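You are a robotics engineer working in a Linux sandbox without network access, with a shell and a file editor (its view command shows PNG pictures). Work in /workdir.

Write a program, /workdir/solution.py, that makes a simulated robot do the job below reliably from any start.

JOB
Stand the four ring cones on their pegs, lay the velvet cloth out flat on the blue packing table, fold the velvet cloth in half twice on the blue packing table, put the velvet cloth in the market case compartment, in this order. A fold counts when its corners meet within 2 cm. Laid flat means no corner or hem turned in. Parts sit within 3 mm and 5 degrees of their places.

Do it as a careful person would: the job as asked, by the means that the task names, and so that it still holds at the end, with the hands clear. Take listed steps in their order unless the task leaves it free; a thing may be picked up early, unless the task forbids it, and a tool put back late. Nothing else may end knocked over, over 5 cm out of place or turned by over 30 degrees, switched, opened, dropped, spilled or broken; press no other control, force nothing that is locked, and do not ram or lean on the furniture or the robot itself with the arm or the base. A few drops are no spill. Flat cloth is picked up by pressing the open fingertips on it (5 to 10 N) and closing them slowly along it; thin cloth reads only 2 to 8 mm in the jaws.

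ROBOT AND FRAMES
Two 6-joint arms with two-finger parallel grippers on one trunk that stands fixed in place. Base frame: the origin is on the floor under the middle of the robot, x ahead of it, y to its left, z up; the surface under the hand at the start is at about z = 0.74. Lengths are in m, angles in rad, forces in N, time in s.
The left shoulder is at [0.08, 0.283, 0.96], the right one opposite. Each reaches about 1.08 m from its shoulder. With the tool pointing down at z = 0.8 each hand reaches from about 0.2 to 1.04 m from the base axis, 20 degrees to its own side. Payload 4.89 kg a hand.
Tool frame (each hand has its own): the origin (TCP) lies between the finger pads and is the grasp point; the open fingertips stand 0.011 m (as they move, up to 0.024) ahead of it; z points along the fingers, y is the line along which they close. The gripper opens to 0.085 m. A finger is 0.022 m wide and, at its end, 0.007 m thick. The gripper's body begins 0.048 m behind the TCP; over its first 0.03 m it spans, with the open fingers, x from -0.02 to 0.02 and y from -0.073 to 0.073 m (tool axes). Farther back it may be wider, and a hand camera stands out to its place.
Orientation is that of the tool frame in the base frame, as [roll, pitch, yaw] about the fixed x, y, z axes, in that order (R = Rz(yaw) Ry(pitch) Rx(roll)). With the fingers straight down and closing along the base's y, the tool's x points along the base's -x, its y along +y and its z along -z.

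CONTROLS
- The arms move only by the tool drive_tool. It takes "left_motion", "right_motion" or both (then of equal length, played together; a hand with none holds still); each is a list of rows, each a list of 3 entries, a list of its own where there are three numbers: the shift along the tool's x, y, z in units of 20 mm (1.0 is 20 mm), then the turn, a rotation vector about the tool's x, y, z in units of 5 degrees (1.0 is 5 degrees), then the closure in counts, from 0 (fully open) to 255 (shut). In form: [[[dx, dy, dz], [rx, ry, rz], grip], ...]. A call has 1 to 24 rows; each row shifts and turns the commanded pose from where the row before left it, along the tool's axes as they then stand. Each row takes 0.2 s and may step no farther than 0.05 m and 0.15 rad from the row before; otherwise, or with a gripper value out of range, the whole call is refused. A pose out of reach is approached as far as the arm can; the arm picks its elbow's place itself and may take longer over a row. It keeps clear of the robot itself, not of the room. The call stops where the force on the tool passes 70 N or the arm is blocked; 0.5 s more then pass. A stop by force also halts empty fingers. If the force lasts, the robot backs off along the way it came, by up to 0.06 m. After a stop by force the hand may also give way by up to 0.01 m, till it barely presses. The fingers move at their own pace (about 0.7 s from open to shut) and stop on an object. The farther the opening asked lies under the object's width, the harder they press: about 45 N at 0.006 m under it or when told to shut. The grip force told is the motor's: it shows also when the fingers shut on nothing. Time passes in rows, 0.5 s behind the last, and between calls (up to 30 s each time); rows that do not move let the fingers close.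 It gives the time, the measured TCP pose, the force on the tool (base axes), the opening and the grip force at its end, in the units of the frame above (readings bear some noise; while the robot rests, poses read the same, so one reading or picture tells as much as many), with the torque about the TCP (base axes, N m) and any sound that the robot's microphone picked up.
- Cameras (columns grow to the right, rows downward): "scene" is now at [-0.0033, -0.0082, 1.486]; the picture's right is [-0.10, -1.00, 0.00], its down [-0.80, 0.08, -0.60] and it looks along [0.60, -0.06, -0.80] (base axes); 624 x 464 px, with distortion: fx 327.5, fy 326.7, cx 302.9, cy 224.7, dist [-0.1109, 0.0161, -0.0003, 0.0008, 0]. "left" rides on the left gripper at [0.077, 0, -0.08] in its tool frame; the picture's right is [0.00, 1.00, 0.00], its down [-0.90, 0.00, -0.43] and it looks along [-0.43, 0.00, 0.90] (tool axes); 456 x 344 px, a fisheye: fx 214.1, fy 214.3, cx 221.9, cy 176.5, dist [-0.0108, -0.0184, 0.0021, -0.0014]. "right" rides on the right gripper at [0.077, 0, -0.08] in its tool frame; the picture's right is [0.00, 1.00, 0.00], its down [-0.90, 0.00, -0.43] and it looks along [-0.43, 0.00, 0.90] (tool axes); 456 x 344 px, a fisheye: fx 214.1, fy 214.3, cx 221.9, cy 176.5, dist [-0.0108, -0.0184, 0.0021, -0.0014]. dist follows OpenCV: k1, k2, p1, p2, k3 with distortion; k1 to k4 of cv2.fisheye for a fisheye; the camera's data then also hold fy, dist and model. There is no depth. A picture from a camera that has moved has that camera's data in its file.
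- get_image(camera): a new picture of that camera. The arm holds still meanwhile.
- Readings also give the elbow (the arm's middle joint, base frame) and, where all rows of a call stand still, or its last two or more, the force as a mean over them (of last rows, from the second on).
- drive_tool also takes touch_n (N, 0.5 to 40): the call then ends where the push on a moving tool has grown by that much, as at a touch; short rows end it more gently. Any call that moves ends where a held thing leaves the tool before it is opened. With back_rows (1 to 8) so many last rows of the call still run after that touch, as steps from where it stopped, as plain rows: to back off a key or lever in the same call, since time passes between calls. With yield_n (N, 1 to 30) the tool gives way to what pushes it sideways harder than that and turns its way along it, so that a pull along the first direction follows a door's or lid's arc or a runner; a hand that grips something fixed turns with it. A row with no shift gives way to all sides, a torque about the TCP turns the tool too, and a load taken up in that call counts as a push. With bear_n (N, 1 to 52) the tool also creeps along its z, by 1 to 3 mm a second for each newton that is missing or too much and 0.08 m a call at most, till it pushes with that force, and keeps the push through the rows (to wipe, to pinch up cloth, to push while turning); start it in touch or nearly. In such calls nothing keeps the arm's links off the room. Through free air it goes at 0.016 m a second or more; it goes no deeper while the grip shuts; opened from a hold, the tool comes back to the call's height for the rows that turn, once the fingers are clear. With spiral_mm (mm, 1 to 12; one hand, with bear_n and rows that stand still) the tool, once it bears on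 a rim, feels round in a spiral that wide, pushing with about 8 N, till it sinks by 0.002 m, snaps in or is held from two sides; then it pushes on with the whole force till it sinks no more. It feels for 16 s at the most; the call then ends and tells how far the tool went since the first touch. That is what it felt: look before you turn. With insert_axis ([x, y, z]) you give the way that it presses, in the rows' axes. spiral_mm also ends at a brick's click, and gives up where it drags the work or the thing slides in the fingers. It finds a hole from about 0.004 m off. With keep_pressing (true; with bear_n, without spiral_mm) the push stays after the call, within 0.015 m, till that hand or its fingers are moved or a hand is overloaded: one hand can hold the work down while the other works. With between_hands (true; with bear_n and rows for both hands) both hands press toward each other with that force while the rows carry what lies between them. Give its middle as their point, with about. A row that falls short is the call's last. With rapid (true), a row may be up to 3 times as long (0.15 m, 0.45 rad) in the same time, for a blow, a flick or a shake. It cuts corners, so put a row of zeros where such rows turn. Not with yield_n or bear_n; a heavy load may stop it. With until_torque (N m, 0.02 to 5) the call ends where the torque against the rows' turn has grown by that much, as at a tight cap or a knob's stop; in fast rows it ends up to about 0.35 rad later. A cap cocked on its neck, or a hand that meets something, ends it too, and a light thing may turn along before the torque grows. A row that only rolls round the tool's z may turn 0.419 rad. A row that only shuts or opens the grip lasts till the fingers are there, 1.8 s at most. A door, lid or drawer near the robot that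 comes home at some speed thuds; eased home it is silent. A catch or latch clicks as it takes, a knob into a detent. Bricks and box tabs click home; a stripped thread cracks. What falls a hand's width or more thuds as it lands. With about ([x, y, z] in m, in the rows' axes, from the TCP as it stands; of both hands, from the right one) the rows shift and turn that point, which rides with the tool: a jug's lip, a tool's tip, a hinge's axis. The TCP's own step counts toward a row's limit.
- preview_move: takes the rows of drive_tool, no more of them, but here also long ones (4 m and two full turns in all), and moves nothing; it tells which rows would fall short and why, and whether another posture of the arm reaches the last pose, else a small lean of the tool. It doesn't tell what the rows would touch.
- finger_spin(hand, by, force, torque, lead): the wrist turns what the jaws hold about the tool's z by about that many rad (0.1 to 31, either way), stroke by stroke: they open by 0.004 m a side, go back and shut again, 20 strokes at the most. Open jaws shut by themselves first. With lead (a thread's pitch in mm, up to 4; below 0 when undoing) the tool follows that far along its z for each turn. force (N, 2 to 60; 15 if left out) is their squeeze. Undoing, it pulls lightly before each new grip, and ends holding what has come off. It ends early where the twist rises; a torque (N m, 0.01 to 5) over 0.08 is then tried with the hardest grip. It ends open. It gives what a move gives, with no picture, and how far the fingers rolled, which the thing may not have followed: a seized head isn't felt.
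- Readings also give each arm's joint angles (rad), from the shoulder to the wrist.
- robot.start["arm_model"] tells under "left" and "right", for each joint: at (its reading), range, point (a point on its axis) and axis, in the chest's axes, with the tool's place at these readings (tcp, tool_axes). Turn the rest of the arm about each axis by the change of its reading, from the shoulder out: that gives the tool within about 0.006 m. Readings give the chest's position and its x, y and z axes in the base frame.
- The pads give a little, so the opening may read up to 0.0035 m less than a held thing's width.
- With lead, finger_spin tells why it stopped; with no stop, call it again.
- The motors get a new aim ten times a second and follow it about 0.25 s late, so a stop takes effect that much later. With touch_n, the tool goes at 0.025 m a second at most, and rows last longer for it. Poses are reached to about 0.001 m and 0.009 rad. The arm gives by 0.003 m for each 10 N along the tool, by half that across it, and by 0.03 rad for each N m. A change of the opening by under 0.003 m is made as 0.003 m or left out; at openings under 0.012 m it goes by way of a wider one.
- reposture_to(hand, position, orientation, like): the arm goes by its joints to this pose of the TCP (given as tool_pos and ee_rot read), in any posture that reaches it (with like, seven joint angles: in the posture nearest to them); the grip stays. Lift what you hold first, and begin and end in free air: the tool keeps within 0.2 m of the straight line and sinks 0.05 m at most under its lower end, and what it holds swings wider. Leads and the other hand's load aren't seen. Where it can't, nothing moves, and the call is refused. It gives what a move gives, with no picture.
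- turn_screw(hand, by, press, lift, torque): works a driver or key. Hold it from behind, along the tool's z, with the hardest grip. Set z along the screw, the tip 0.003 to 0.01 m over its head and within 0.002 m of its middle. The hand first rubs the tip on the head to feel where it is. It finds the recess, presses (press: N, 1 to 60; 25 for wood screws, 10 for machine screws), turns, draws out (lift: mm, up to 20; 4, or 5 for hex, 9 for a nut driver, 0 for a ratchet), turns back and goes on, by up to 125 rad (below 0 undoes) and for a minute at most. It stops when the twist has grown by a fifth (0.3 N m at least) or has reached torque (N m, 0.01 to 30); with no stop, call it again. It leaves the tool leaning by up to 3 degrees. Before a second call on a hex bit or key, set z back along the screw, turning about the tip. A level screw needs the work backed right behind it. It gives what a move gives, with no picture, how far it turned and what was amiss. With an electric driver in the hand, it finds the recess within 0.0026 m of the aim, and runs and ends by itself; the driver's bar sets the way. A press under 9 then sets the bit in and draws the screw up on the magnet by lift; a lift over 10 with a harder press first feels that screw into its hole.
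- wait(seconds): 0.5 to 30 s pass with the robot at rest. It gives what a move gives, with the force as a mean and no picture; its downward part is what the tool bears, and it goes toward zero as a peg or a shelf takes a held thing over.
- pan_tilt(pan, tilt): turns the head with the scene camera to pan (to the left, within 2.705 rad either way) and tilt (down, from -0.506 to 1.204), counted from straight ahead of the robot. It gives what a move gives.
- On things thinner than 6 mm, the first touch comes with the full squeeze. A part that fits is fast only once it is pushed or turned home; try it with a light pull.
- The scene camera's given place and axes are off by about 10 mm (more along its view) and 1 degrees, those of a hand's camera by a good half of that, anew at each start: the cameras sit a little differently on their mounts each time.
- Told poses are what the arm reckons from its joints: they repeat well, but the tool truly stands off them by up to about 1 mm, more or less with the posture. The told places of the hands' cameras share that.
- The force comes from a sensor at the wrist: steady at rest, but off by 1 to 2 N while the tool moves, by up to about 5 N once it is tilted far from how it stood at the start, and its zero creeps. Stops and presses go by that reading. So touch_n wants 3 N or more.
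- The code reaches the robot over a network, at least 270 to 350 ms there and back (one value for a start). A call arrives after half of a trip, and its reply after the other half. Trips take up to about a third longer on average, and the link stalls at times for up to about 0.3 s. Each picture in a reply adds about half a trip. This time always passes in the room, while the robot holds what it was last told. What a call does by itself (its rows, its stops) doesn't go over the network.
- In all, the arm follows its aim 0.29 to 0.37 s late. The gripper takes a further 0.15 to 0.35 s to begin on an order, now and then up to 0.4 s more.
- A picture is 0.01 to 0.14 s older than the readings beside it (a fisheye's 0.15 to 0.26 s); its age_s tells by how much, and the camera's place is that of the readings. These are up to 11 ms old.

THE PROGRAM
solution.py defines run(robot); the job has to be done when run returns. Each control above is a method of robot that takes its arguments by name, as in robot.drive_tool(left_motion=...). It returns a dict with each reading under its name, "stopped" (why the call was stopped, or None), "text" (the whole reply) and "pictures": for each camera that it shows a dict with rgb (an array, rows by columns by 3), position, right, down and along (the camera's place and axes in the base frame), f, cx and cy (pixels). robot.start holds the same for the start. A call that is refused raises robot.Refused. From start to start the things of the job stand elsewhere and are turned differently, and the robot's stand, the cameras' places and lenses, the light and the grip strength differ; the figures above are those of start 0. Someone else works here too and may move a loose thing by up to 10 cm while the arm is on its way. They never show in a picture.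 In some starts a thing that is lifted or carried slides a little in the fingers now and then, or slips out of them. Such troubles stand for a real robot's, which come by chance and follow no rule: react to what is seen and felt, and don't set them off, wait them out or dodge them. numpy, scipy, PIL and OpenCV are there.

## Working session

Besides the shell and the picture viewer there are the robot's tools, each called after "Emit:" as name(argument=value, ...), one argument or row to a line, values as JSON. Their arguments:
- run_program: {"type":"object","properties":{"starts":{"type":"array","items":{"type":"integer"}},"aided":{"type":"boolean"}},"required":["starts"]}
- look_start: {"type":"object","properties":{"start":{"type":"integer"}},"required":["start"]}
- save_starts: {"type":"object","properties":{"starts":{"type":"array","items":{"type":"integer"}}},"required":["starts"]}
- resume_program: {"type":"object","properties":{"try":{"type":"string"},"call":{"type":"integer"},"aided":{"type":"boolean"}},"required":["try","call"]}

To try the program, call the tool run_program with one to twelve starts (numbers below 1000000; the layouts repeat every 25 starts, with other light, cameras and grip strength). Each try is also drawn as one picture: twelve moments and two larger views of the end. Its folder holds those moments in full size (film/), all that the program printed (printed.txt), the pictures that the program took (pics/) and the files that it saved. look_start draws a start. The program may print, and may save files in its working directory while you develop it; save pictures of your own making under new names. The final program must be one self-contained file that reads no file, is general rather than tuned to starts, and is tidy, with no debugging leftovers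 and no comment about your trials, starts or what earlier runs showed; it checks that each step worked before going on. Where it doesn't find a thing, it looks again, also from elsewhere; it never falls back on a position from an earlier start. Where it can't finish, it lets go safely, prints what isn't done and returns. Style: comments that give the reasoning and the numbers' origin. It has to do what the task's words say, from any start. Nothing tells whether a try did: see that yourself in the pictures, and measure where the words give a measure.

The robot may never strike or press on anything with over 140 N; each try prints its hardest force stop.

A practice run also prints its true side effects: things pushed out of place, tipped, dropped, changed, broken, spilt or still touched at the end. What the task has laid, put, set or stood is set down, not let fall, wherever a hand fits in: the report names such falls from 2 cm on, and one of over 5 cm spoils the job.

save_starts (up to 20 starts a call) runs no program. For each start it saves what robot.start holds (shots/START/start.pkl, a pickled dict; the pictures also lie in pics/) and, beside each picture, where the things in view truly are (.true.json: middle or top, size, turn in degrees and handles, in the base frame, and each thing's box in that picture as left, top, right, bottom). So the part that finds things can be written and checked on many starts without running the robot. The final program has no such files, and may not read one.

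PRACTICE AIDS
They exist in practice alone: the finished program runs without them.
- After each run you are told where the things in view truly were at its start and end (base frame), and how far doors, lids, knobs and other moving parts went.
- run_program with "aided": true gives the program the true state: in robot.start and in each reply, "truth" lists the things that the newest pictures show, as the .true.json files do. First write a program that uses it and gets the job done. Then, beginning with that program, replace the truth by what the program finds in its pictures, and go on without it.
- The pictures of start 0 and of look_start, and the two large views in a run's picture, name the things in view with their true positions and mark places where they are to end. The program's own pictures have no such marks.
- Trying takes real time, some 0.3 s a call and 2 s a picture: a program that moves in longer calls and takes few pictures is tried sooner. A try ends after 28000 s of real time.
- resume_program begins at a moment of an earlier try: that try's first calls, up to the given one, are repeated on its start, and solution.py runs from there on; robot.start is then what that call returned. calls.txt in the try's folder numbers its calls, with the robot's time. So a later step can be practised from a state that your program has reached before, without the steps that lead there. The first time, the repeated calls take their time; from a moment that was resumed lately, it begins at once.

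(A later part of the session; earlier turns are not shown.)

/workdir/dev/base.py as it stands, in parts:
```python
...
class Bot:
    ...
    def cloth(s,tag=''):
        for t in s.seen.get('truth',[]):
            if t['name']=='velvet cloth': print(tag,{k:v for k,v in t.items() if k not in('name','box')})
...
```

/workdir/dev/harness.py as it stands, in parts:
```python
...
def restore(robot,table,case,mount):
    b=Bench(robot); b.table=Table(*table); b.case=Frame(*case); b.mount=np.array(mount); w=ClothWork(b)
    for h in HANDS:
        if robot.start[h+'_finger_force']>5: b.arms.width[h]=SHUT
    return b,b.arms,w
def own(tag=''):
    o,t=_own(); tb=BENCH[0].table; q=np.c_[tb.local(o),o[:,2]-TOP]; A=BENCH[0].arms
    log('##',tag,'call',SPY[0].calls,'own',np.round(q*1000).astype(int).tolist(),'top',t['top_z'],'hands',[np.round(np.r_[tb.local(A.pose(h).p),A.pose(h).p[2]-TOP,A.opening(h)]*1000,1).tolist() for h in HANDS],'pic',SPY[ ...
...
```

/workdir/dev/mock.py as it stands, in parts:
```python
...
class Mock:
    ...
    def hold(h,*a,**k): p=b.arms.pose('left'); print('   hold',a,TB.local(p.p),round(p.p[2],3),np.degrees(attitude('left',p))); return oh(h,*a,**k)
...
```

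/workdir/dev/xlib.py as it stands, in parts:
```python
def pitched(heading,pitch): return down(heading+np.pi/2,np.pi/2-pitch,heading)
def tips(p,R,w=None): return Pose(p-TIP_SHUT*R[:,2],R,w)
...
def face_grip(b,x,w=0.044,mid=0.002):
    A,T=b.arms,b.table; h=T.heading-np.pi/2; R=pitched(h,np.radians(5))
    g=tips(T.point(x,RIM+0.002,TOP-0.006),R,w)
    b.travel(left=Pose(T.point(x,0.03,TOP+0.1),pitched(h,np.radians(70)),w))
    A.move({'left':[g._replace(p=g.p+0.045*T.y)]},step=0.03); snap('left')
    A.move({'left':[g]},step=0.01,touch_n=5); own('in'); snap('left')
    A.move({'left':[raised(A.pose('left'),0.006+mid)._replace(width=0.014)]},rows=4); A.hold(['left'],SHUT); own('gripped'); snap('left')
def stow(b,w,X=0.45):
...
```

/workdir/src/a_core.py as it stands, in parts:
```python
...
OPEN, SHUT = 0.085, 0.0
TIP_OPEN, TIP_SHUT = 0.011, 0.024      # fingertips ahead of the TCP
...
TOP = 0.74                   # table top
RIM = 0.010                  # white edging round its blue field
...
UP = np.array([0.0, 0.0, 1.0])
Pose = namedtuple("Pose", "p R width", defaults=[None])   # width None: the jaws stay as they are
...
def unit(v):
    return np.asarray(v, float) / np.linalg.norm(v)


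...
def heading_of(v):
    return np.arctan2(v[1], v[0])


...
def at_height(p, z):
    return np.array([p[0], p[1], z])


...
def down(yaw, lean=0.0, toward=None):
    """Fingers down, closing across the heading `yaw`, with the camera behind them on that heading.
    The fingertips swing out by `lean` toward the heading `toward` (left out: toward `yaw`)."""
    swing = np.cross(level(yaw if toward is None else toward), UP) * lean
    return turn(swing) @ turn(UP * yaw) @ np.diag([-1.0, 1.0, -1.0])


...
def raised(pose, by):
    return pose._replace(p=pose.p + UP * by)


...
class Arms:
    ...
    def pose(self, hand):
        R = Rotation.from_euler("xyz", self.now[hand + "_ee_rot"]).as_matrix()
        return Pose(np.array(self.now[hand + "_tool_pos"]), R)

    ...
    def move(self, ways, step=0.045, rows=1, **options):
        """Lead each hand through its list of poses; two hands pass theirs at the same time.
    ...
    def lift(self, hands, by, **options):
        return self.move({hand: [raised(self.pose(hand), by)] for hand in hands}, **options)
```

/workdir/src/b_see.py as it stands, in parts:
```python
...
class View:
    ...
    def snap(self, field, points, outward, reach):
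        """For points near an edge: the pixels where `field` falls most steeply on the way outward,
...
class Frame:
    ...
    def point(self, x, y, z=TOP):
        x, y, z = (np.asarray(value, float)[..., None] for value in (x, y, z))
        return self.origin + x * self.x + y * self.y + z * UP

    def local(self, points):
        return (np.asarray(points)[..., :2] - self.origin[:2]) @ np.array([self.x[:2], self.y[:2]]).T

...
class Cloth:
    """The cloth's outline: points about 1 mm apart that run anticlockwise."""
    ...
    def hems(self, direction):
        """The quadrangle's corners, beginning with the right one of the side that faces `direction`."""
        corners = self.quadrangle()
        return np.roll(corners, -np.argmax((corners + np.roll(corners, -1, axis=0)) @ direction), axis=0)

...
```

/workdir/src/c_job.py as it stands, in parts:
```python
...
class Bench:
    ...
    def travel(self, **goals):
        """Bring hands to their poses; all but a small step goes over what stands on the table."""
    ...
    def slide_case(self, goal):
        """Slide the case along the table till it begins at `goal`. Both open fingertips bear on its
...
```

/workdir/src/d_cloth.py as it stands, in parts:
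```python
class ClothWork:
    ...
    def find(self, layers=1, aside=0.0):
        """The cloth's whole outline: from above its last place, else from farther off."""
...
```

```bash
cd /workdir; cat src/c_job.py
```

```text
# ---------------------------------------------------------------- the job
class Bench:
    """What is known of the table and the case, and the moves that all steps share."""
    TRAVEL_Z = 0.95          # fingertips 0.1 above the cones' tips
    # Out of the left arm's way, over the right arm's own column and well off the wall.
    PARKED = Pose(np.array([0.28, -0.27, 1.05]), down(np.pi / 4), OPEN)

    def __init__(self, robot):
        self.robot, self.arms = robot, Arms(robot)
        self.mount = np.zeros(6)
        self.table = self.case = None

    def travel(self, **goals):
        """Bring hands to their poses; all but a small step goes over what stands on the table."""
        here = {hand: self.arms.pose(hand) for hand in goals}
        ways = {hand: [goal] for hand, goal in goals.items()}
        if any(np.linalg.norm((goal.p - here[hand].p)[:2]) > 0.03 or goal.R[:, 0] @ here[hand].R[:, 0] < 0.9
               for hand, goal in goals.items()):
            for poses in (goals, here):
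                if any(pose.p[2] < self.TRAVEL_Z for pose in poses.values()):
                    ways = {hand: [self.overhead(hand, poses[hand])] + way for hand, way in ways.items()}
        self.arms.move(ways, step=0.05)

    def overhead(self, hand, pose):
        """The pose at travelling height, drawn toward the shoulder as far as reach demands."""
        inward = unit(at_height(ARM_BASE[hand] - pose.p, 0))
        for back in np.arange(0, 0.2, 0.01):
            above = pose._replace(p=at_height(pose.p + back * inward, max(pose.p[2], self.TRAVEL_Z)))
            if reaches(hand, above):
                break
        return above

    def park_right(self):
        self.travel(right=self.PARKED)

    def picture(self):
        hand = self.arms.pose("left")._replace(width=self.arms.opening("left"))
        return View(self.robot.get_image(camera="left")["pictures"]["left"], hand, self.mount)

    def look(self, eye, yaw, pitch=0.0, width=OPEN):
        """A picture from `eye`, straight down or pitched toward `yaw`. The hand hides what lies
        more than some 15 degrees toward `yaw`, so the eye belongs on that side of a thing."""
        inward = unit(at_height(ARM_BASE["left"] - eye, 0))
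        for back in np.arange(0, 0.4, 0.01):
            for twist in (0.0, -0.2, -0.4):
                R = down(yaw + twist, pitch - CAMERA_PITCH)
                pose = Pose(eye + back * inward - R @ CAMERA_AT, R, width)
                if reaches("left", pose):
                    self.travel(left=pose)
                    return self.picture()
        raise Mishap("no place to look from")

    def look_from_front(self, x, y, height, width=OPEN):
        return self.look(self.table.point(x, y, TOP + height), self.table.heading + np.pi / 2, width=width)

    def set_up(self):
        """Find the table and the case, and learn how the camera really sits on the hand."""
        self.park_right()
        # From 0.45 m up the fisheye takes in about 1.2 m of the room ahead of the robot.
        for x, y, yaw in ((0.55, 0.2, 2.3), (0.6, 0.1, -0.5), (0.45, 0.4, 1.5), (0.5, -0.05, 0.5)):
            view = self.look(np.array([x, y, TOP + 0.45]), yaw)
            self.table = find_table(view)
            case = self.table and find_case(view, self.table)
            if case and self.calibrate(view, case):
                return
        raise Unfinished("the table and the case weren't found")

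    def calibrate(self, overview, case):
        """Views from opposite sides, near and far, upright and pitched tell a shift of the camera
        from a turn of it, and both from the case's own place."""
        views = [overview]
        for side, offset, height, pitch in ((np.pi / 2, 0.07, 0.25, 0.0), (0.0, -0.05, 0.22, CAMERA_PITCH),
                                            (-np.pi / 2, -0.03, 0.2, CAMERA_PITCH), (-np.pi / 2, 0.07, 0.3, 0.0)):
            yaw = case.heading + side
            views.append(self.look(case.point(0, 0, TOP + height) + offset * level(yaw), yaw, pitch))
        case, mount = fit_case(views, case, np.zeros(6))
        if case is None:
            return False
        self.case, self.mount = case, mount
        self.table = fit_table(views, self.table)
        return self.table is not None

    def find_case_again(self, width=OPEN):
        """Measure the case anew, since it is loose; returns the picture."""
        x = self.table.local(self.case.origin)[0]
        for shift, height in ((0.03, 0.3), (0.0, 0.42), (-0.15, 0.42), (0.15, 0.42)):
            view = self.look_from_front(x + shift, -0.03, height, width)
            case = find_case(view, self.table, self.case.heading)
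            case = case and fit_case([view], case)[0]
            if case:
                self.case = case
                return view
        raise Unfinished("the case wasn't found again")

    def seated_cones(self):
        return [Cone(peg, UP) for peg in peg_places(self.case)]

    def near_wall(self):
        """How far along the table the case begins."""
        return self.table.local(self.case.point(-CASE_LENGTH / 2, np.array([-1, 1]) * CASE_WIDTH / 2))[:, 0].min()

    def slide_case(self, goal):
        """Slide the case along the table till it begins at `goal`. Both open fingertips bear on its
        end wall, from outside or from inside, and so keep it from turning."""
        for _ in range(4):
            shift = goal - self.near_wall()
            if abs(shift) < 0.008:
                return
            way = np.sign(shift) * self.table.x
            face = -CASE_LENGTH / 2 + (-FINGER_HALF_WIDTH if shift > 0 else WALL + FINGER_HALF_WIDTH)
            touch = self.case.point(face, 0, TOP + CASE_HEIGHT / 2 + TIP_OPEN)
            start, end = (Pose(touch + way * along, down(self.case.heading), OPEN) for along in (-0.012, abs(shift)))
            self.travel(left=raised(start, 0.045))
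            if self.arms.move({"left": [start]}, step=0.01, touch_n=6) is None:
                self.arms.move({"left": [end]}, step=0.012)
                self.arms.move({"left": [end._replace(p=end.p - 0.01 * way)]})
                self.case = Frame(*(self.case.origin + abs(shift) * way)[:2], self.case.heading)
            self.find_case_again()
        raise Mishap("the case didn't slide to its place")

    def find_board(self):
        for x, y in ((0.4, -0.22), (0.25, -0.2), (0.55, -0.25)):
            board = find_board(self.look_from_front(x, y, 0.33), self.table)
            if board:
                return board
        return None

    def slide_board(self, board, shift):
        """Take the board's near end by its edges and slide it; returns where it is then."""
        width = BOARD_WIDTH + 0.016
        grip = Pose(board.point(0.03 - BOARD_LENGTH / 2, 0, TOP + 0.001 + tip_length(BOARD_WIDTH)),
                    down(board.heading), width)
        self.travel(left=raised(grip, 0.03))
        if self.arms.move({"left": [grip]}, step=0.01, touch_n=5):
            raise Mishap("the fingers met something beside the board")
        self.arms.hold(["left"], SHUT)
        if abs(self.arms.opening("left") - BOARD_WIDTH) > 0.006:
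            raise Mishap("the jaws didn't close on the board")
        self.arms.move({"left": [Pose(grip.p + shift, grip.R)]}, step=0.015)
        self.arms.hold(["left"], width)
        return Frame(*(board.origin + shift)[:2], board.heading)

    def obstacles(self, cones=()):
        """The case's walls, the given cones and the room's wall, as balls (x, y, z, radius)."""
        long, short = np.linspace(-0.137, 0.137, 56), np.linspace(-0.107, 0.107, 44)
        z = TOP + CASE_HEIGHT - WALL / 2
        walls = ([self.case.point(long, np.full(56, y), z) for y in (short[0], short[-1])]
                 + [self.case.point(np.full(44, x), short, z) for x in (long[0], DIVIDER_X, long[-1])])
        balls = [np.c_[points, np.full(len(points), WALL / 2)] for points in walls]
        heights = np.linspace(0.008, CONE_HEIGHT - 0.004, 10)
        for cone in cones:
            balls.append(np.c_[cone.foot + heights[:, None] * cone.axis, np.interp(heights, *CONE_PROFILE.T) + 0.001])
        x, z = np.meshgrid(np.arange(0, 1.0, 0.04), TOP + np.arange(0, 0.4, 0.04))
        balls.append(np.c_[self.table.point(x.ravel(), -Table.DEPTH - 0.1, z.ravel()), np.full(x.size, 0.09)])
        return np.vstack(balls)

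    def off_the_wall(self, hand, pose):
        """The right arm's forearm and elbow run 0.19 m outside its wrist, along the room's wall."""
        wrist = pose.p - TOOL_LENGTH * pose.R[:, 2]
        return hand == "left" or self.table.local(wrist)[1] > 0.19 - Table.DEPTH - RIM

    def free_hands(self):
        """After a mishap: open both hands where they are and draw them up."""
        def draw_up():
            self.arms.move({hand: [self.overhead(hand, self.arms.pose(hand))] for hand in HANDS})

        def let_go():
            self.arms.play({hand: [(np.zeros(3), np.zeros(3), max(0.046, min(OPEN, self.arms.opening(hand) + 0.012)))]
                            for hand in HANDS})

        for action in (let_go, draw_up, self.park_right):
            for _ in range(3):      # a loss from the fingers stops the next call as well
                try:
                    action()
                    break
                except Mishap:
                    continue


class ConeWork:
    """Step one: the four cones onto the pegs."""
    GRIP_HEIGHT = 0.036      # pads on the thick part, and the tip just short of the palm
    APPROACH_WIDTH = 0.046   # 8 mm to spare on each side; the bay between its walls is 72 mm wide
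    SLIDE = 0.022            # what a cone may slide down in the jaws and still be held

    def __init__(self, bench):
        self.bench, self.arms = bench, bench.arms

    def run(self):
        for _ in range(16):
            try:
                filled, empty, loose = self.survey()
                if not empty:
                    return
                standing = [cone for cone in loose if cone.axis[2] > 0.99]
                if standing:
                    self.put_on_peg(standing, empty[0], filled + loose)
                else:
                    self.stand_up(loose[0], filled + loose)
            except Mishap as mishap:
                print("cones, trying again:", mishap)
                self.set_down()
                self.bench.free_hands()
        raise Unfinished("not all cones are on their pegs")

    def survey(self):
        """The cones that sit on pegs, the empty pegs, and the cones found elsewhere."""
        bench = self.bench
        views = [bench.find_case_again()]
        x = bench.table.local(bench.case.origin)[0]
        finder = ConeFinder(views, bench.table)
        pegs = peg_places(bench.case)
        seated = [finder.seated(peg) for peg in pegs]
        filled = [Cone(peg, UP) for peg, taken in zip(pegs, seated) if taken]
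        empty = [peg for peg, taken in zip(pegs, seated) if not taken]
        if not empty:
            return filled, empty, []
        for places in ([(x, -0.3)], [(x - 0.25, -0.1), (x - 0.25, -0.3)], [(x + 0.3, -0.05), (x + 0.25, -0.25)]):
            views += [bench.look_from_front(*place, 0.3) for place in places]
            finder = ConeFinder(views[-2:], bench.table)
            for cone in filled:
                finder.claim(cone)
            loose = finder.loose(len(empty))
            if loose:
                return filled, empty, loose
        raise Mishap("a cone wasn't found")

    def grips(self, cone, others):
        """Upright grips round a standing cone, each with the room it has on its way down."""
        obstacles = self.bench.obstacles([other for other in others if other is not cone])
        for yaw in np.radians(np.arange(0, 360, 10)):
            pose = Pose(cone.foot + UP * self.GRIP_HEIGHT, down(yaw), self.APPROACH_WIDTH)
            try:
                pose = leaning("left", pose.p + UP * 0.03, yaw, pose.width)._replace(p=pose.p)
            except Mishap:
                continue
            lean = np.arccos(min(1.0, -pose.R[2, 2]))
            # More than 12 mm of room is of no use; then prefer no lean and little turning.
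            room = min(0.012, *(clearance(raised(pose, up), obstacles) for up in (0.0, 0.03)))
            yield room - 0.03 * lean + 0.001 * np.cos(yaw - self.bench.case.heading - np.pi / 2), pose

    def put_on_peg(self, standing, peg, cones):
        bench, arms = self.bench, self.arms
        # The cone next to the bay's end of the row leaves the others out of its way.
        cone = max(standing, key=lambda cone: cone.foot @ bench.case.x)
        others = [other for other in cones if other is not cone]
        grip = max(self.grips(cone, cones), key=lambda option: option[0], default=(0, None))[1]
        if grip is None:
            raise Unfinished("a cone is out of reach")
        bench.travel(left=bench.overhead("left", grip))
        finder = ConeFinder([bench.picture()], bench.table)
        near = finder.upright(cone.foot)
        if np.linalg.norm(near.foot - cone.foot) > 0.01 or finder.support(near)[0] < 0.6:
            raise Mishap("the cone is no longer where it was")
        grip = grip._replace(p=near.foot + UP * self.GRIP_HEIGHT)
        self.take(grip, 0.07)

        # Low over the case's walls, so that a cone that slips has only a short fall.
        seat = self.seat_pose(peg, grip)
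        before = Pose(seat.p - 0.06 * bench.case.x, seat.R)
        route = np.vstack([np.linspace(grip.p, before.p, 40), np.linspace(before.p, seat.p, 10)])
        near_others = any(np.linalg.norm((route - other.foot)[:, :2], axis=1).min() < 0.046 for other in others)
        over = CONE_HEIGHT + BOARD_HEIGHT if near_others else CASE_HEIGHT
        z = TOP + over + self.SLIDE + self.GRIP_HEIGHT
        arms.move({"left": [pose._replace(p=at_height(pose.p, z), width=None) for pose in (grip, before, seat)]
                   + [raised(seat, PEG_HEIGHT + self.SLIDE)]}, step=0.035)
        self.seat(seat)
        arms.hold(["left"], self.APPROACH_WIDTH)
        arms.lift(["left"], 0.075, step=0.03)

    def take(self, grip, above):
        """Come down on a cone by feel, close, and make sure that its thick part is in the jaws."""
        self.arms.move({"left": [raised(grip, above)]})
        if self.arms.move({"left": [grip]}, step=0.01, touch_n=6):
            raise Mishap("the fingers met something beside the cone")
        self.arms.hold(["left"], SHUT)
        if abs(self.arms.opening("left") - 2 * CONE_RADIUS) > 0.004:
            raise Mishap("the jaws didn't close on a cone")

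    def seat_pose(self, peg, grip):
        """Jaws across the bay, clear of the neighbours; turning only about the vertical keeps the
        cone upright."""
        yaw = attitude("left", grip)[2]
        options = [Pose(peg + UP * self.GRIP_HEIGHT, turn(UP * (self.bench.case.heading + side - yaw)) @ grip.R)
                   for side in (np.pi / 2, -np.pi / 2)]
        options = [pose for pose in options if reaches("left", raised(pose, 0.11))]
        if not options:
            raise Mishap("the peg is out of reach with this grip")
        return min(options, key=lambda pose: abs(attitude("left", pose)[2] - yaw))

    def seat(self, seat):
        """Lower by feel, push gently so that the peg's point guides the cone, and only then feel
        round. A cone can only have slid down in the jaws, so at full depth it is on its peg."""
        def is_down():
            return self.arms.pose("left").p[2] < seat.p[2] + 0.006

        self.arms.move({"left": [raised(seat, -0.003)]}, step=0.005, touch_n=4)
        if not is_down():
            self.arms.hold(["left"], rows=12, bear_n=6)
        if not is_down():
            felt = self.arms.hold(["left"], rows=3, bear_n=8, spiral_mm=5)
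            if not is_down() and "sank" not in (felt or ""):
                raise Mishap("the cone didn't find its peg")

    def set_down(self):
        """If a cone is still in the jaws, stand it in the empty compartment for a fresh grip."""
        bench, arms = self.bench, self.arms
        try:
            if abs(arms.opening("left") - 2 * CONE_RADIUS) > 0.004:
                return
            here = arms.pose("left")
            z = TOP + BOARD_HEIGHT + CONE_HEIGHT + self.SLIDE + self.GRIP_HEIGHT
            spot = Pose(bench.case.point(COMPARTMENT_X, 0, TOP + WALL + self.GRIP_HEIGHT), here.R)
            arms.move({"left": [Pose(at_height(p, z), here.R) for p in (here.p, spot.p)] + [raised(spot, 0.05)]})
            arms.move({"left": [raised(spot, -0.008)]}, step=0.005, touch_n=4)
        except Mishap as mishap:
            print("cones, while setting one down:", mishap)

    def lying_grips(self, cone, obstacles):
        """Grips across a fallen cone that have room, each with the angle by which it leans over the
        cone's tip. The camera is on the tip's side, so it comes out on top when the cone is raised."""
        for lean in np.radians([35, 30, 25, 0, -20]):
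            for flip in ([0.0] if lean > 0 else [0.0, np.pi]):
                toward = heading_of(-cone.axis)
                for along in (0.022, 0.028, 0.016):
                    p = cone.foot + along * cone.axis
                    R = down(toward + flip, lean, toward)
                    tip = tip_length(2 * CONE_RADIUS) * np.cos(lean) + FINGER_HALF_WIDTH * abs(np.sin(lean))
                    pose = Pose(p + UP * (tip + 0.002 - CONE_RADIUS), R, self.APPROACH_WIDTH)
                    if all(reaches("left", raised(pose, up)) for up in (0.0, 0.06)):
                        yield lean, min(clearance(raised(pose, up), obstacles) for up in (0.0, 0.02, 0.04)), pose

    def free_spots(self):
        """Bare places on the near part of the table."""
        bench = self.bench
        spots = bench.table.point(*np.meshgrid(np.arange(0.07, 0.3, 0.02), np.arange(-0.4, -0.09, 0.03))).reshape(-1, 3)
        view = bench.look_from_front(0.2, -0.08, 0.33)
        rings = [r * level(a) for a in np.radians(np.arange(0, 360, 20)) for r in (0.02, 0.04, 0.06)]
        bare = view.at(view.is_table(), spots[:, None] + np.array(rings)).mean(1) > 0.97
        return spots[bare]

    def stand_up(self, cone, cones):
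        """Take a fallen cone with the hand leaning over its tip, and turn it upright over a bare
        place. If there is no room to lean, only lay it down there, and take it anew."""
        bench, arms = self.bench, self.arms
        spots = self.free_spots()
        others = [other for other in cones if other is not cone]
        cone = self.look_closely(cone, others)
        obstacles = bench.obstacles(others)
        options = list(self.lying_grips(cone, obstacles))
        if not options:
            raise Unfinished("a fallen cone is out of reach")
        lean, _, grip = max(options, key=lambda option: min(option[1], 0.001) + 0.001 * option[0])
        # The last 8 degrees are left to the cone, which rights itself from 20.
        rise = np.radians(82) - np.arcsin(cone.axis[2]) if lean > 0 else -np.arcsin(cone.axis[2])
        raise_tip = turn(unit(np.cross(cone.axis, UP)) * rise)
        best = None
        for spot in spots:
            for heading in np.radians(np.arange(0, 360, 15)):
                Q = turn(UP * (heading - heading_of(cone.axis))) @ raise_tip
                foot = spot + UP * (0.002 if lean > 0 else CONE_RADIUS) - (lean <= 0) * 0.03 * level(heading)
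                pose = Pose(foot + Q @ (grip.p - cone.foot), Q @ grip.R, self.APPROACH_WIDTH)
                # Leaning across the arm's plane keeps the wrist's joints off the table; the hand
                # stays on the side away from the other arm.
                outward = level(azimuth("left", pose))
                score = (min(clearance(pose, obstacles), 0.02) - 0.02 * abs(level(heading) @ outward)
                         + (-0.01 if lean > 0 else 0.01) * level(heading) @ bench.table.x
                         - 0.03 * np.linalg.norm(bench.table.local(spot) - [0.12, -0.25]))
                if (best is None or score > best[0]) and reaches("left", pose) and reaches("left", raised(pose, 0.12)):
                    best = score, pose
        if best is None:
            raise Unfinished("there is no room to stand a fallen cone up")
        place = best[1]._replace(width=None)
        bench.travel(left=bench.overhead("left", grip))
        self.take(grip, 0.05)
        z = TOP + BOARD_HEIGHT + CONE_HEIGHT + 0.05
        arms.move({"left": [Pose(at_height(grip.p, z), grip.R), Pose(at_height(place.p, z), place.R),
                            raised(place, 0.025)]}, step=0.035)
        arms.move({"left": [raised(place, -0.006)]}, step=0.005, touch_n=3)
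        arms.hold(["left"], 0.06, rows=4)
        here = arms.pose("left")
        arms.move({"left": [Pose(here.p - 0.05 * here.R[:, 2] + 0.02 * UP, here.R)]}, step=0.02)

    def look_closely(self, cone, others):
        """A fallen cone's place from two near views; one alone can't tell its height."""
        x, y = self.bench.table.local(cone.foot + 0.03 * cone.axis)
        views = [self.bench.look_from_front(x + side, y + 0.02, 0.22) for side in (0.05, -0.05)]
        finder = ConeFinder(views, self.bench.table)
        for other in others:
            finder.claim(other)
        near = finder.free(finder.free(cone))
        if finder.support(near)[0] < 0.5:
            raise Mishap("the fallen cone is no longer where it was")
        return near
```

```bash
cd /workdir; cat dev/harness.py dev/xlib.py dev/x3.py dev/x4.py dev/x5.py dev/seg.py dev/o.py dev/build.sh dev/lg.sh; grep -v '^    own' runs/026_start5/log.txt | tail -20 | cut -c1-400
```

```text
# ---- dev harness
import pickle, time, builtins
np.set_printoptions(precision=4, suppress=True, linewidth=200)
class Spy:
    def __init__(s, robot): s.r=robot; s.start=robot.start; s.last=robot.start; s.Refused=robot.Refused; s.n=0; s.calls=0; s.T={}; s.note(robot.start)
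    def note(s, r):
        T={}
        for t in r.get('truth') or []: T.setdefault(t['name'],[]).append(t)
        s.T.update(T)
    def get_image(s, **kw):
        r=s.r.get_image(**kw); s.calls+=1; s.note(r)
        pickle.dump((r['pictures'][kw['camera']],{k:v for k,v in r.items() if k!='pictures'},{k:v for k,v in s.last.items() if k!='pictures'},BENCH[0].mount if BENCH else None),open('p%02d.pkl'%s.n,'wb')); s.n+=1
        return r
    def drive_tool(s, **kw):
        s.last=r=s.r.drive_tool(**kw); s.calls+=1; s.note(r)
        extra=[l for l in r['text'].split('\n') if not l.startswith(('t:','left_','right_','chest','head','left joints','right joints'))]
        log('call',s.calls,'t',r['t'],{k:v for k,v in kw.items() if 'motion' not in k},*[(r[h+'_tool_pos'],r[h+'_opening'],r[h+'_finger_force'],r[h+'_ft_force']) for h in HANDS if h+'_motion' in kw],' | '.join(extra)[:300])
        o=_own()[0]
        if o is not None and BENCH and BENCH[0].table: log('    own',s.calls,np.round(np.c_[BENCH[0].table.local(o),o[:,2]-TOP]*1000).astype(int).tolist(),'hands',[np.round(np.r_[BENCH[0].table.local(np.array(r[h+'_tool_pos'])),r[h+'_tool_pos'][2]-TOP]*1000).astype(int).tolist() for h in HANDS])
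        return r
    def __getattr__(s,k): return getattr(s.r,k)
BENCH=[]; SPY=[]; LOG=open('log.txt','w')
def log(*a): builtins.print(*a,file=LOG,flush=True)
def print(*a): log('##',*a); builtins.print(*[str(x)[:110] for x in a])
def wrap_after(cls,name,fn):
    old=getattr(cls,name)
    def new(self,*a,**k):
        r=old(self,*a,**k)
        try: fn(self,r,*a)
        except Exception as e: log('hook',name,repr(e))
        return r
    setattr(cls,name,new)
wrap_after(Bench,'__init__',lambda s,r,*a:BENCH.append(s))
def _case(b,r,*a):
    t=SPY[0].T.get('market case'); log('## case',b.case.values(),'table',b.table.values(),'mount',b.mount,'pic',SPY[0].n)
    if t: log('## case err',(b.case.origin[:2]-t[0]['centre'][:2])*1000,round(np.degrees(wrap(b.case.heading-np.pi))-t[0]['yaw'],1))
wrap_after(Bench,'calibrate',_case); wrap_after(Bench,'find_case_again',_case)
def _cerr(c):
    t=SPY[0].T.get('ring cone')
    if not t: return np.round(c.foot,3).tolist(),np.round(c.axis,2).tolist()
    m=c.foot+0.04*c.axis; q=min(t,key=lambda x:np.linalg.norm(m-x['centre'])); return np.round((m-q['centre'])*1000,1).tolist(),round(np.degrees(np.arccos(c.axis[2]))),q['tilt']
wrap_after(ConeWork,'survey',lambda s,r:log('## survey',len(r[0]),[_cerr(c) for c in r[2]],'pic',SPY[0].n))
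wrap_after(ConeWork,'take',lambda s,r,g,*a:log('## take err',_cerr(Cone(g.p-UP*0.036,UP))))
wrap_after(ConeWork,'seat',lambda s,r,g:log('## seat err',(s.arms.pose('left').p-g.p)*1000))
def _own():
    t=SPY[0].T.get('velvet cloth')
    return (np.array(t[0]['own_corners']),t[0]) if t else (None,None)
def _cl(tag):
    def f(s,r,*a):
        o,t=_own(); extra=''
        if tag=='find':
            q=r.hems(s.table.y); extra='quad %s sides %s miss %.3f area %.4f pic %d'%(np.round(s.table.local(q)*1000).astype(int).tolist(),np.round(np.linalg.norm(np.roll(q,-1,0)-q,axis=1)*1000).astype(int).tolist(),r.shortfalls(*{1:(.295,.295),2:(.295,.1475),4:(.1475,.1475)}[a[0] if a else 1])[2].max(),r.area,SPY[0].n-1)
        if o is None: return log('##',tag,'call',SPY[0].calls,extra)
        q=np.round(np.c_[s.table.local(o),o[:,2]-TOP]*1000).astype(int)
        log('##',tag,'call',SPY[0].calls,'own',q.tolist(),'open',t['lies_open'],'top',t['top_z'],extra)
    return f
for n in ('find','pinch','drape','draw_on','smooth','lay_flat','fold','stow'): wrap_after(ClothWork,n,_cl(n))
wrap_after(ClothWork,'free_corners',lambda s,r,*a:log('## corners',[[(np.round(s.table.local(c.point),3).tolist(),round(np.degrees(c.angle))) for c in p] for p in r[:3]]))
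wrap_after(ClothWork,'corner_pinch',lambda s,r,h,*a:log('## pinch pose',h,r and (s.table.local(r.p),np.degrees(attitude(h,r)))))
wrap_after(Bench,'find_board',lambda s,r:log('## board',r and (s.table.local(r.origin),np.degrees(r.heading)),[(s.table.local(np.array(t['centre'])),t['yaw']+180) for t in SPY[0].T.get('grey cone board',[])],'pic',SPY[0].n-1))
wrap_after(ConeWork,'run',lambda s,r:log('## CONES DONE call',SPY[0].calls,'t',s.arms.now['t']))
def _scene(s,r,*a):
    SPY[0].get_image(camera='scene'); log('## spread',np.linalg.norm(s.pair()[1]),s.arms.force('left'),'pic',SPY[0].n-1)
wrap_after(ClothWork,'hanging',_cl('hanging')); wrap_after(ClothWork,'hanging',_scene)
def restore(robot,table,case,mount):
    b=Bench(robot); b.table=Table(*table); b.case=Frame(*case); b.mount=np.array(mount); w=ClothWork(b)
    for h in HANDS:
        if robot.start[h+'_finger_force']>5: b.arms.width[h]=SHUT
    return b,b.arms,w
def own(tag=''):
    o,t=_own(); tb=BENCH[0].table; q=np.c_[tb.local(o),o[:,2]-TOP]; A=BENCH[0].arms
    log('##',tag,'call',SPY[0].calls,'own',np.round(q*1000).astype(int).tolist(),'top',t['top_z'],'hands',[np.round(np.r_[tb.local(A.pose(h).p),A.pose(h).p[2]-TOP,A.opening(h)]*1000,1).tolist() for h in HANDS],'pic',SPY[0].n); return o
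def snap(*cams):
    for c in cams: SPY[0].get_image(camera=c)
STARTX= [[0.5, 0.3483], [0.5201, 0.4208], [0.6326, 0.3267], [0.5537, 0.418], [0.6131, 0.3561], [0.6057, 0.3905], [0.5781, 0.4381], [0.5116, 0.3038], [0.5292, 0.3723], [0.508, 0.3763], [0.66, 0.3613], [0.6521, 0.4642], [0.6572, 0.3939], [0.58, 0.3157], [0.5697, 0.4232], [0.552, 0.3899], [0.5781, 0.4671], [0.6484, 0.4307], [0.648, 0.4691], [0.6171, 0.4536], [0.5106, 0.3756], [0.5577, 0.3889], [0.4906, 0.2711], [0.62, 0.3717], [0.522, 0.4187]]
def layout(robot): return int(np.argmin(np.abs(np.array(STARTX)-robot.start['left_tool_pos'][:2]).sum(1)))
_run=run
def run(robot):
    import traceback
    SPY.append(Spy(robot)); t0=time.time()
    try: (globals().get('dev_run') or _run)(SPY[0])
    except Exception as e: log('## CRASH',traceback.format_exc()); builtins.print('CRASH',repr(e)[:80])
    finally: log('## real',round(time.time()-t0),'t',SPY[0].last['t'])
def pitched(heading,pitch): return down(heading+np.pi/2,np.pi/2-pitch,heading)
def tips(p,R,w=None): return Pose(p-TIP_SHUT*R[:,2],R,w)
def drag(b,at,to,yaw0,yaw1,layers=2,force=4):
    A=b.arms; s=Pose(at_height(at,TOP+TIP_OPEN+0.003*layers),down(yaw0),OPEN)
    b.travel(left=raised(s,0.04)); A.move({'left':[s]},step=0.015); A.hold(['left'],rows=5,bear_n=force); own('pressed')
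    z=A.pose('left').p[2]; A.move({'left':[Pose(at_height(to,z),down(yaw1))]},step=0.01,bear_n=force); A.lift(['left'],0.05,step=0.02); own('dragged')
def face_grip(b,x,w=0.044,mid=0.002):
    A,T=b.arms,b.table; h=T.heading-np.pi/2; R=pitched(h,np.radians(5))
    g=tips(T.point(x,RIM+0.002,TOP-0.006),R,w)
    b.travel(left=Pose(T.point(x,0.03,TOP+0.1),pitched(h,np.radians(70)),w))
    A.move({'left':[g._replace(p=g.p+0.045*T.y)]},step=0.03); snap('left')
    A.move({'left':[g]},step=0.01,touch_n=5); own('in'); snap('left')
    A.move({'left':[raised(A.pose('left'),0.006+mid)._replace(width=0.014)]},rows=4); A.hold(['left'],SHUT); own('gripped'); snap('left')
def stow(b,w,X=0.45):
    A,T=b.arms,b.table; h=T.heading-np.pi/2
    cloth=w.find(4); a,c,d,e=cloth.hems(T.y); front=(a+c)/2; axis=unit(front-(d+e)/2)
    drag(b,front-0.075*axis,T.point(X,RIM+0.03-0.075),heading_of(axis),heading_of(T.y),4)
    face_grip(b,X,mid=0.004)
    def P(y,z,pitch,x=X): return tips(T.point(x,y,TOP+z),pitched(h,np.radians(pitch)))
    A.move({'left':[P(0.012,0.02,10),P(-0.02,0.08,50),P(-0.06,0.13,75),P(-0.07,0.18,90)]},step=0.02); own('hang'); snap('left')
    C=b.case; hc=C.heading-np.pi/2
    def Q(y,z,pitch): return tips(C.point(COMPARTMENT_X,y,TOP+z),pitched(hc,np.radians(pitch)))
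    A.move({'left':[Q(-0.07,0.18,90),Q(-0.07,0.13,90)]},step=0.02); own('over'); snap('left')
    A.move({'left':[Q(-0.05,0.10,75),Q(0.0,0.055,55),Q(0.04,0.022,50)]},step=0.012); own('laid'); snap('left')
    A.hold(['left'],0.02,rows=2); own('open'); snap('left')
    p=A.pose('left'); A.move({'left':[Pose(p.p-0.04*p.R[:,2],p.R),Pose(p.p-0.05*p.R[:,2]+0.05*UP,p.R)]},step=0.01); own('away')
    b.find_case_again()
def preview(robot,A,hand,poses):
    cur=A.pose(hand); rows=[]; ta=attitude(hand,cur)
    for g in poses:
        tb=attitude(hand,g); n=6; p0=cur.p
        for s in np.arange(1,n+1)/n:
            t=ta+(tb-ta)*s; R=turn([t[0],t[1],0])@down(t[2]); p=p0+(g.p-p0)*s
            rows.append([(cur.R.T@(p-cur.p)/0.02).tolist(),(np.degrees(Rotation.from_matrix(cur.R.T@R).as_rotvec())/5).tolist(),150]); cur=Pose(p,R)
        ta=tb
    return robot.preview_move(**{hand+'_motion':rows})['text']
def dev_run(robot):
    b,A,w=restore(robot,[0.2605,-0.0473,0.7891],[0.746,0.272,0.785],[0.0015,0.0022,-0.0024,0.0078,0.0042,-0.0086]); T=b.table
    w.seen=Cloth(T.point([0.02,0.3,0.3,0.02,0.02],[-0.3,-0.3,0,0,-0.3])); cloth=w.find(); own('start')
    pts,out,short=cloth.shortfalls(CLOTH_SIDE,CLOTH_SIDE); i=np.argmax(pts@(T.x+T.y)); p,o=pts[i],out[i]
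    R=down(heading_of(o)+np.pi/2) if abs(attitude('left',Pose(p,down(heading_of(o)+np.pi/2)))[2]-azimuth('left',Pose(p,down(0))))<2 else down(heading_of(o)-np.pi/2)
    W=0.044
    start,end=(fingertips_at(p-(ins+W/2+0.0035)*o+0.003*UP,R,W) for ins in (0.04,0.007))
    b.travel(left=raised(start,0.03)); A.move({'left':[start,end]},step=0.008); own('wiped')
    A.hold(['left'],rows=6,bear_n=5); own('pressed'); snap('left')
    A.hold(['left'],0.026,rows=4,bear_n=5); own('half'); snap('left')
    A.hold(['left'],W,rows=4,bear_n=5); own('opened'); snap('left')
    A.lift(['left'],0.04,step=0.02); own('lifted'); snap('left')
    w.fold(-T.x,1); w.find(2)
def dev_run(robot):
    b,A,w=restore(robot,[0.2605,-0.0473,0.7891],[0.746,0.272,0.785],[0.0015,0.0022,-0.0024,0.0078,0.0042,-0.0086]); T=b.table
    w.seen=Cloth(T.point([0.02,0.2,0.2,0.02,0.02],[-0.3,-0.3,0,0,-0.3])); cloth=w.find(2)
    a,c,d,e=cloth.hems(T.y); front=(a+c)/2; axis=unit(front-(d+e)/2); L=np.linalg.norm(front-(d+e)/2); X=0.45; b.slide_case(0.57)
    drag(b,front-0.09*axis,T.point(X,RIM+0.03-0.09),heading_of(axis),heading_of(T.y))
    face_grip(b,X)
    h=T.heading-np.pi/2; yf=RIM+0.03-L/2; r=RIM+0.003-yf
    def arc(th,up=0.006): return tips(T.point(X,yf+r*np.cos(th),TOP+up+r*np.sin(th)),pitched(h,min(th,np.radians(135))))
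    for a0,a1 in ((5,45),(50,90),(95,135),(140,160),(165,178)):
        A.move({'left':[arc(np.radians(t)) for t in np.linspace(a0,a1,(a1-a0)//5+1)]},step=0.02); own('arc%d'%a1); snap('left')
    A.hold(['left'],0.022,rows=2); own('open'); snap('left')
    p=A.pose('left'); A.move({'left':[Pose(p.p-0.035*T.y+0.012*UP,p.R),Pose(p.p-0.045*T.y+0.06*UP,p.R)]},step=0.01); own('away')
    w.seen=Cloth(T.point([0.38,0.52,0.52,0.38,0.38],[-0.25,-0.25,-0.1,-0.1,-0.25])); stow(b,w)
def dev_run(robot):
    b,A,w=restore(robot,[0.2605,-0.0473,0.7891],[0.746,0.272,0.785],[0.0015,0.0022,-0.0024,0.0078,0.0042,-0.0086]); T=b.table
    for skew in (-35,0,35):
      for pitch in (5,20,35,50):
        line=[]
        for x in (0.05,0.15,0.25,0.35,0.45,0.55,0.7):
            h=T.heading-np.pi/2+np.radians(skew)
            g=tips(T.point(x,0.013,TOP),pitched(h,np.radians(pitch)))
            t=preview(robot,A,'left',[tips(T.point(x,0.013,TOP+0.03),pitched(h,np.radians(90))),g]); log('full',skew,pitch,x,t[:400].replace('\n',' | '))
            line.append(('X' if 'short' in t and 'row' in t else '.')+('' if reaches('left',g) else 'r'))
        log('##',skew,pitch,line)
    for skew in (-35,0,35,60):
      for pitch in (5,20,35,50):
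        line=[]
        for y in (-0.08,-0.2,-0.3):
            h=T.heading+np.radians(skew)
            g=tips(T.point(-0.013,y,TOP),pitched(h,np.radians(pitch)))
            t=preview(robot,A,'right',[tips(T.point(-0.013,y,TOP+0.03),pitched(h,np.radians(90))),g]); log('full',skew,pitch,y,t[:400].replace('\n',' | '))
            line.append(('X' if 'short' in t and 'row' in t else '.')+('' if reaches('right',g) else 'r'))
        log('## right',skew,pitch,line)
# seg.py run_start from to : compact per-call lines
import sys,re,ast
f,a,b=sys.argv[1],int(sys.argv[2]),int(sys.argv[3]); cur={}
for l in open('runs/%s/log.txt'%f):
    m=re.match(r'call (\d+) t (\S+) (\{.*?\}) (.*)',l)
    if m and a<=int(m[1])<=b:
        hs=re.findall(r'\(\[.*?\], (\S+), (\S+), \[(.*?)\]\)',m[4]); cur=(m[1],m[3].replace("'",'').replace(' ',''),' '.join('o%.1f g%.0f F%s'%(float(o)*1000,float(g),F.replace(' ','')) for o,g,F in hs),m[4].split(')')[-1][:70] if 'stopped' in m[4] else '')
    m=re.match(r'\s+own (\d+) (.*) hands (.*)',l)
    if m and a<=int(m[1])<=b: print(cur[0],cur[1],m[2].replace(' ',''),m[3].replace(' ',''),cur[2],cur[3])
# o.py cols scale run/pNN ... ; env XS, YS
import sys,os; sys.path.insert(0,'dev')
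from t1 import *
def ortho(v,xs,ys,z=TOP,res=0.001,outline=False):
    ch=Chart(TB,xs,ys,res,z); px=v.pixels(ch.points).astype(np.float32); im=cv2.remap(v.picture['rgb'],px[...,0],px[...,1],cv2.INTER_CUBIC)[:,:,::-1].copy()
    im=(255*(im/255.)**0.7).astype(np.uint8)
    f=lambda p:tuple(((TB.local(p)-[xs[0],ys[0]])/res).round().astype(int).tolist())
    if outline:
        cl=find_cloth(v,TB,z)[0]
        if cl:
            for p in cl.points[::4]: cv2.circle(im,f(p),0,(0,255,255),-1)
    for t in v.T.get('velvet cloth',[]):
        for i,p in enumerate(t['own_corners']): cv2.circle(im,f(np.array(p)),2,[(0,0,255),(0,255,0),(255,255,0),(0,255,255)][i],-1)
    return im[::-1].copy()
if __name__=='__main__':
    xs=eval(os.environ.get('XS','(-0.03,0.35)')); ys=eval(os.environ.get('YS','(-0.35,0.03)')); ims=[]
    for f in sys.argv[3:]:
        im=ortho(load('runs/'+f+'.pkl'),xs,ys,TOP+0.003,float(sys.argv[2])/1000,'OUT' in os.environ); cv2.putText(im,f.replace('start',''),(3,12),0,0.4,(0,255,255),1); ims.append(im)
    sheet(ims,int(sys.argv[1]))
#!/bin/bash
# build.sh [extra files]: dev build with harness; build.sh final: clean build
cd /workdir
if [ "$1" = final ]; then cat src/*.py > solution.py; else cat src/*.py dev/harness.py "$@" > solution.py; fi
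python3 -m py_compile solution.py && echo built
#!/bin/bash
# lg.sh run pattern : '##' lines of the logs
for d in /workdir/runs/$1*; do echo "== $(basename $d)"; grep '^##' $d/log.txt | grep -E "${2:-.}" | sed 's/^## //; s/array//g; s/, /,/g' | cut -c1-${3:-230}; done
call 15 t 429.6 {} ([0.556, 0.292, 0.8403], 0.044, 0.0, [-0.4, 1.2, 0.5]) 
call 16 t 431.9 {} ([0.531, 0.3193, 0.7656], 0.044, 0.2, [-1.4, 1.8, -0.4]) left hand out of reach, approached as far as the arm can: row 7 (row 7: the arm would meet the robot's body; short by 0.007 m and 0.07 rad)
## CRASH Traceback (most recent call last):
  File "solution.py", line 1519, in run
    try: (globals().get('dev_run') or _run)(SPY[0])
         ~~~~~~~~~~~~~~~~~~~~~~~~~~~~~~~~~~^^^^^^^^
  File "solution.py", line 1563, in dev_run
    face_grip(b,X)
    ~~~~~~~~~^^^^^
  File "solution.py", line 1532, in face_grip
    A.move({'left':[g._replace(p=g.p+0.045*T.y)]},step=0.03); snap('left')
    ~~~~~~^^^^^^^^^^^^^^^^^^^^^^^^^^^^^^^^^^^^^^^^^^^^^^^^^^
  File "solution.py", line 210, in move
    return self.play(plan, **options)
           ~~~~~~~~~^^^^^^^^^^^^^^^^^
  File "solution.py", line 238, in play
    raise Mishap("a pose was out of reach")
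<run_path>.Mishap: a pose was out of reach

## real 96 t 431.9
```

```bash
cd /workdir; ls runs | tail -22; grep -h '^## ' runs/024_start5/log.txt | head -30 | cut -c1-150; for d in runs/021_start*; do echo $d; grep '^## \(lay_flat\|fold\) ' $d/log.txt | head -2 | cut -c1-150; done
```

```text
018_start5
019_start18
019_start21
019_start5
020_start5
021_start0
021_start12
021_start13
021_start17
021_start18
021_start19
021_start2
021_start22
021_start23
021_start24
021_start3
021_start5
022_start5
023_start5
024_start5
025_start5
026_start5
## find call 2 own [[63, -327, 1], [48, -315, 1], [48, -18, 2], [48, -29, 1]] open 0.52 top 0.763 quad [[193, -20], [45, -18], [52, -319], [197, -311]
## pressed call 5 own [[63, -327, 1], [48, -315, 1], [48, -18, 2], [48, -29, 1]] top 0.763 hands [[120.4, -109.0, 12.9, 85.3], [-144.0, -169.8, 309.3,
## dragged call 7 own [[147, -262, 1], [133, -249, 1], [149, 39, -12], [149, 26, -11]] top 0.761 hands [[219.3, -48.9, 60.9, 85.3], [-144.0, -170.0, 3
## CRASH Traceback (most recent call last):
## real 43 t 407.2
runs/021_start0
## lay_flat call 133 own [[301, -322, 1], [8, -320, 1], [7, -25, 4], [297, -29, 17]] open 0.98 top 0.757 
## fold call 148 own [[306, -53, 1], [9, -49, 2], [14, -46, 5], [306, -70, 17]] open 0.51 top 0.757 
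runs/021_start12
## lay_flat call 129 own [[310, -318, 1], [14, -316, 1], [13, -22, 2], [302, -24, 16]] open 1.0 top 0.756 
## fold call 144 own [[305, -48, 1], [7, -67, 2], [14, -45, 1], [304, -50, 18]] open 0.52 top 0.758 
runs/021_start13
runs/021_start17
## lay_flat call 142 own [[313, -314, 1], [18, -312, 1], [13, -17, 1], [307, -19, 14]] open 1.0 top 0.754 
## fold call 157 own [[319, -58, 1], [24, -49, 1], [23, -49, 3], [312, -60, 15]] open 0.5 top 0.755 
runs/021_start18
runs/021_start19
## lay_flat call 170 own [[309, -318, 1], [16, -322, 1], [5, -25, 4], [294, -22, 13]] open 1.0 top 0.753 
## fold call 185 own [[309, -49, 1], [12, -47, 1], [7, -47, 7], [298, -49, 13]] open 0.51 top 0.753 
runs/021_start2
## lay_flat call 158 own [[317, -305, 6], [23, -309, 1], [11, -16, 1], [299, -13, 19]] open 1.0 top 0.759 
## fold call 173 own [[315, -50, 1], [18, -49, 1], [14, -50, 3], [304, -51, 18]] open 0.51 top 0.758 
runs/021_start22
## lay_flat call 130 own [[296, -316, 1], [1, -313, 1], [-4, -18, 4], [285, -20, 13]] open 0.99 top 0.753 
## fold call 145 own [[300, -62, 1], [2, -49, 1], [-5, -48, 6], [284, -52, 15]] open 0.52 top 0.755 
runs/021_start23
## lay_flat call 188 own [[302, -320, 1], [7, -318, 1], [3, -22, 1], [289, -25, 15]] open 1.0 top 0.755 
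## fold call 203 own [[302, -47, 1], [6, -48, 1], [-1, -48, 1], [291, -47, 16]] open 0.51 top 0.756 
runs/021_start24
## lay_flat call 129 own [[307, -321, 1], [11, -319, 1], [9, -22, 3], [300, -27, 15]] open 1.0 top 0.755 
## fold call 144 own [[310, -52, 1], [12, -47, 2], [11, -46, 5], [302, -54, 17]] open 0.52 top 0.757 
runs/021_start3
runs/021_start5
## lay_flat call 145 own [[305, -317, 1], [11, -318, 1], [4, -22, 2], [294, -24, 16]] open 0.99 top 0.756 
## fold call 160 own [[305, -49, 1], [8, -49, 3], [2, -49, 4], [295, -51, 17]] open 0.51 top 0.757 
```

```bash
cd /workdir; grep -h '^## ' runs/025_start5/log.txt | head -14 | cut -c1-120
cat > dev/x4.py <<'EOF'
def drag2(b,at,yaw0,way,yaw1,layers=2,force=4):
    A=b.arms; s=Pose(at_height(at,TOP+TIP_OPEN+0.003*layers),down(yaw0),OPEN)
    b.travel(left=raised(s,0.04)); A.move({'left':[s]},step=0.015); A.hold(['left'],rows=5,bear_n=force); own('pressed')
    z=A.pose('left').p[2]
    for p in way: A.move({'left':[Pose(at_height(p,z),down(yaw1))]},step=0.012,bear_n=force); own('leg')
    A.lift(['left'],0.05,step=0.02); own('dragged')
def dev_run(robot):
    b,A,w=restore(robot,[0.2605,-0.0473,0.7891],[0.746,0.272,0.785],[0.0015,0.0022,-0.0024,0.0078,0.0042,-0.0086]); T=b.table
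    w.seen=Cloth(T.point([0.02,0.2,0.2,0.02,0.02],[-0.3,-0.3,0,0,-0.3])); cloth=w.find(2)
    a,c,d,e=cloth.hems(T.y); front=(a+c)/2; axis=unit(front-(d+e)/2); L=np.linalg.norm(front-(d+e)/2); X=0.5; b.slide_case(0.61)
    mid=(a+c+d+e)/4; yf=RIM+0.03-L/2
    drag2(b,mid,heading_of(axis)-np.pi/2,[T.point(T.local(mid)[0]+0.02,yf),T.point(X,yf)],T.heading)
    w.seen=Cloth(T.point([0.42,0.58,0.58,0.42,0.42],[-0.25,-0.25,0,0,-0.25])); w.find(2)
    face_grip(b,X)
    h=T.heading-np.pi/2; r=RIM+0.003-yf
    def arc(th,up=0.006): return tips(T.point(X,yf+r*np.cos(th),TOP+up+r*np.sin(th)),pitched(h,min(th,np.radians(135))))
    for a0,a1 in ((5,45),(50,90),(95,135),(140,160),(165,178)):
        A.move({'left':[arc(np.radians(t)) for t in np.linspace(a0,a1,(a1-a0)//5+1)]},step=0.02); own('arc%d'%a1); snap('left')
    A.hold(['left'],0.022,rows=2); own('open'); snap('left')
    p=A.pose('left'); A.move({'left':[Pose(p.p-0.035*T.y+0.012*UP,p.R),Pose(p.p-0.045*T.y+0.06*UP,p.R)]},step=0.01); own('away')
    w.seen=Cloth(T.point([0.42,0.58,0.58,0.42,0.42],[-0.25,-0.25,-0.1,-0.1,-0.25])); stow(b,w,X)
EOF
dev/build.sh dev/xlib.py dev/x4.py
```

```text
## -35 5 ['X', 'X', '.', '.', '.', '.', '.']
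## -35 20 ['X', 'X', '.', '.', '.', '.', '.']
## -35 35 ['X', '.', '.', '.', '.', '.', '.']
## -35 50 ['.', '.', '.', '.', '.', '.', '.']
## 0 5 ['X', 'X', 'X', 'X', '.', '.', '.']
## 0 20 ['X', 'X', 'X', 'X', '.', '.', '.']
## 0 35 ['X', 'X', 'X', '.', '.', '.', '.']
## 0 50 ['.', '.', '.', '.', '.', '.', '.']
## 35 5 ['X', 'X', 'X', 'X', 'X', 'X', '.']
## 35 20 ['X', 'X', 'X', 'X', 'X', '.', '.']
## 35 35 ['X', 'X', 'X', '.', '.', '.', '.']
## 35 50 ['X', '.', '.', '.', '.', '.', '.']
## right -35 5 ['X', 'X', 'X']
## right -35 20 ['X', 'X', 'X']
built
```

Emit:
resume_program(
  try="runs/022_start5",
  call=146,
  aided=true,
)

```text
start 5: the program ran to its end; ended at 456 s after 30 calls; force stops 0; side effects: velvet cloth is still touched; picture: runs/027_start5/film.png
truly, at the start (base frame, m): market case middle [0.671, 0.18, 0.756], turned -135.0 degrees; ring cone middle [0.9, 0.088, 0.786], turned 141.0 degrees; ring cone middle [0.859, 0.038, 0.786], turned 141.0 degrees; ring cone middle [0.819, -0.012, 0.786], turned 141.0 degrees; ring cone middle [0.778, -0.061, 0.786], turned 141.0 degrees; velvet cloth middle [0.949, 0.301, 0.755], its own corners [[0.97, 0.364, 0.741], [0.883, 0.323, 0.741], [0.879, 0.163, 0.741], [1.029, 0.34, 0.741]], 35% lying open; blue packing table top [0.902, 0.23, 0.74], turned 135.0 degrees; market case compartment top [0.643, 0.152, 0.746], turned -135.0 degrees; grey cone board middle [0.839, 0.013, 0.743], turned -129.0 degrees
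truly, at the end (base frame, m): market case middle [0.874, 0.4, 0.756], turned -135.0 degrees; ring cone middle [0.888, 0.525, 0.786], turned 178.0 degrees; ring cone middle [0.925, 0.488, 0.786], turned 175.0 degrees; velvet cloth middle [0.737, 0.181, 0.767], its own corners [[0.754, 0.077, 0.741], [0.735, 0.075, 0.741], [0.756, 0.105, 0.817], [0.73, 0.113, 0.829]], 26% lying open; blue packing table top [0.902, 0.23, 0.74], turned 135.0 degrees; grey cone board middle [0.839, 0.013, 0.743], turned -129.0 degrees
CRASH Mishap('a pose was out of reach')
```

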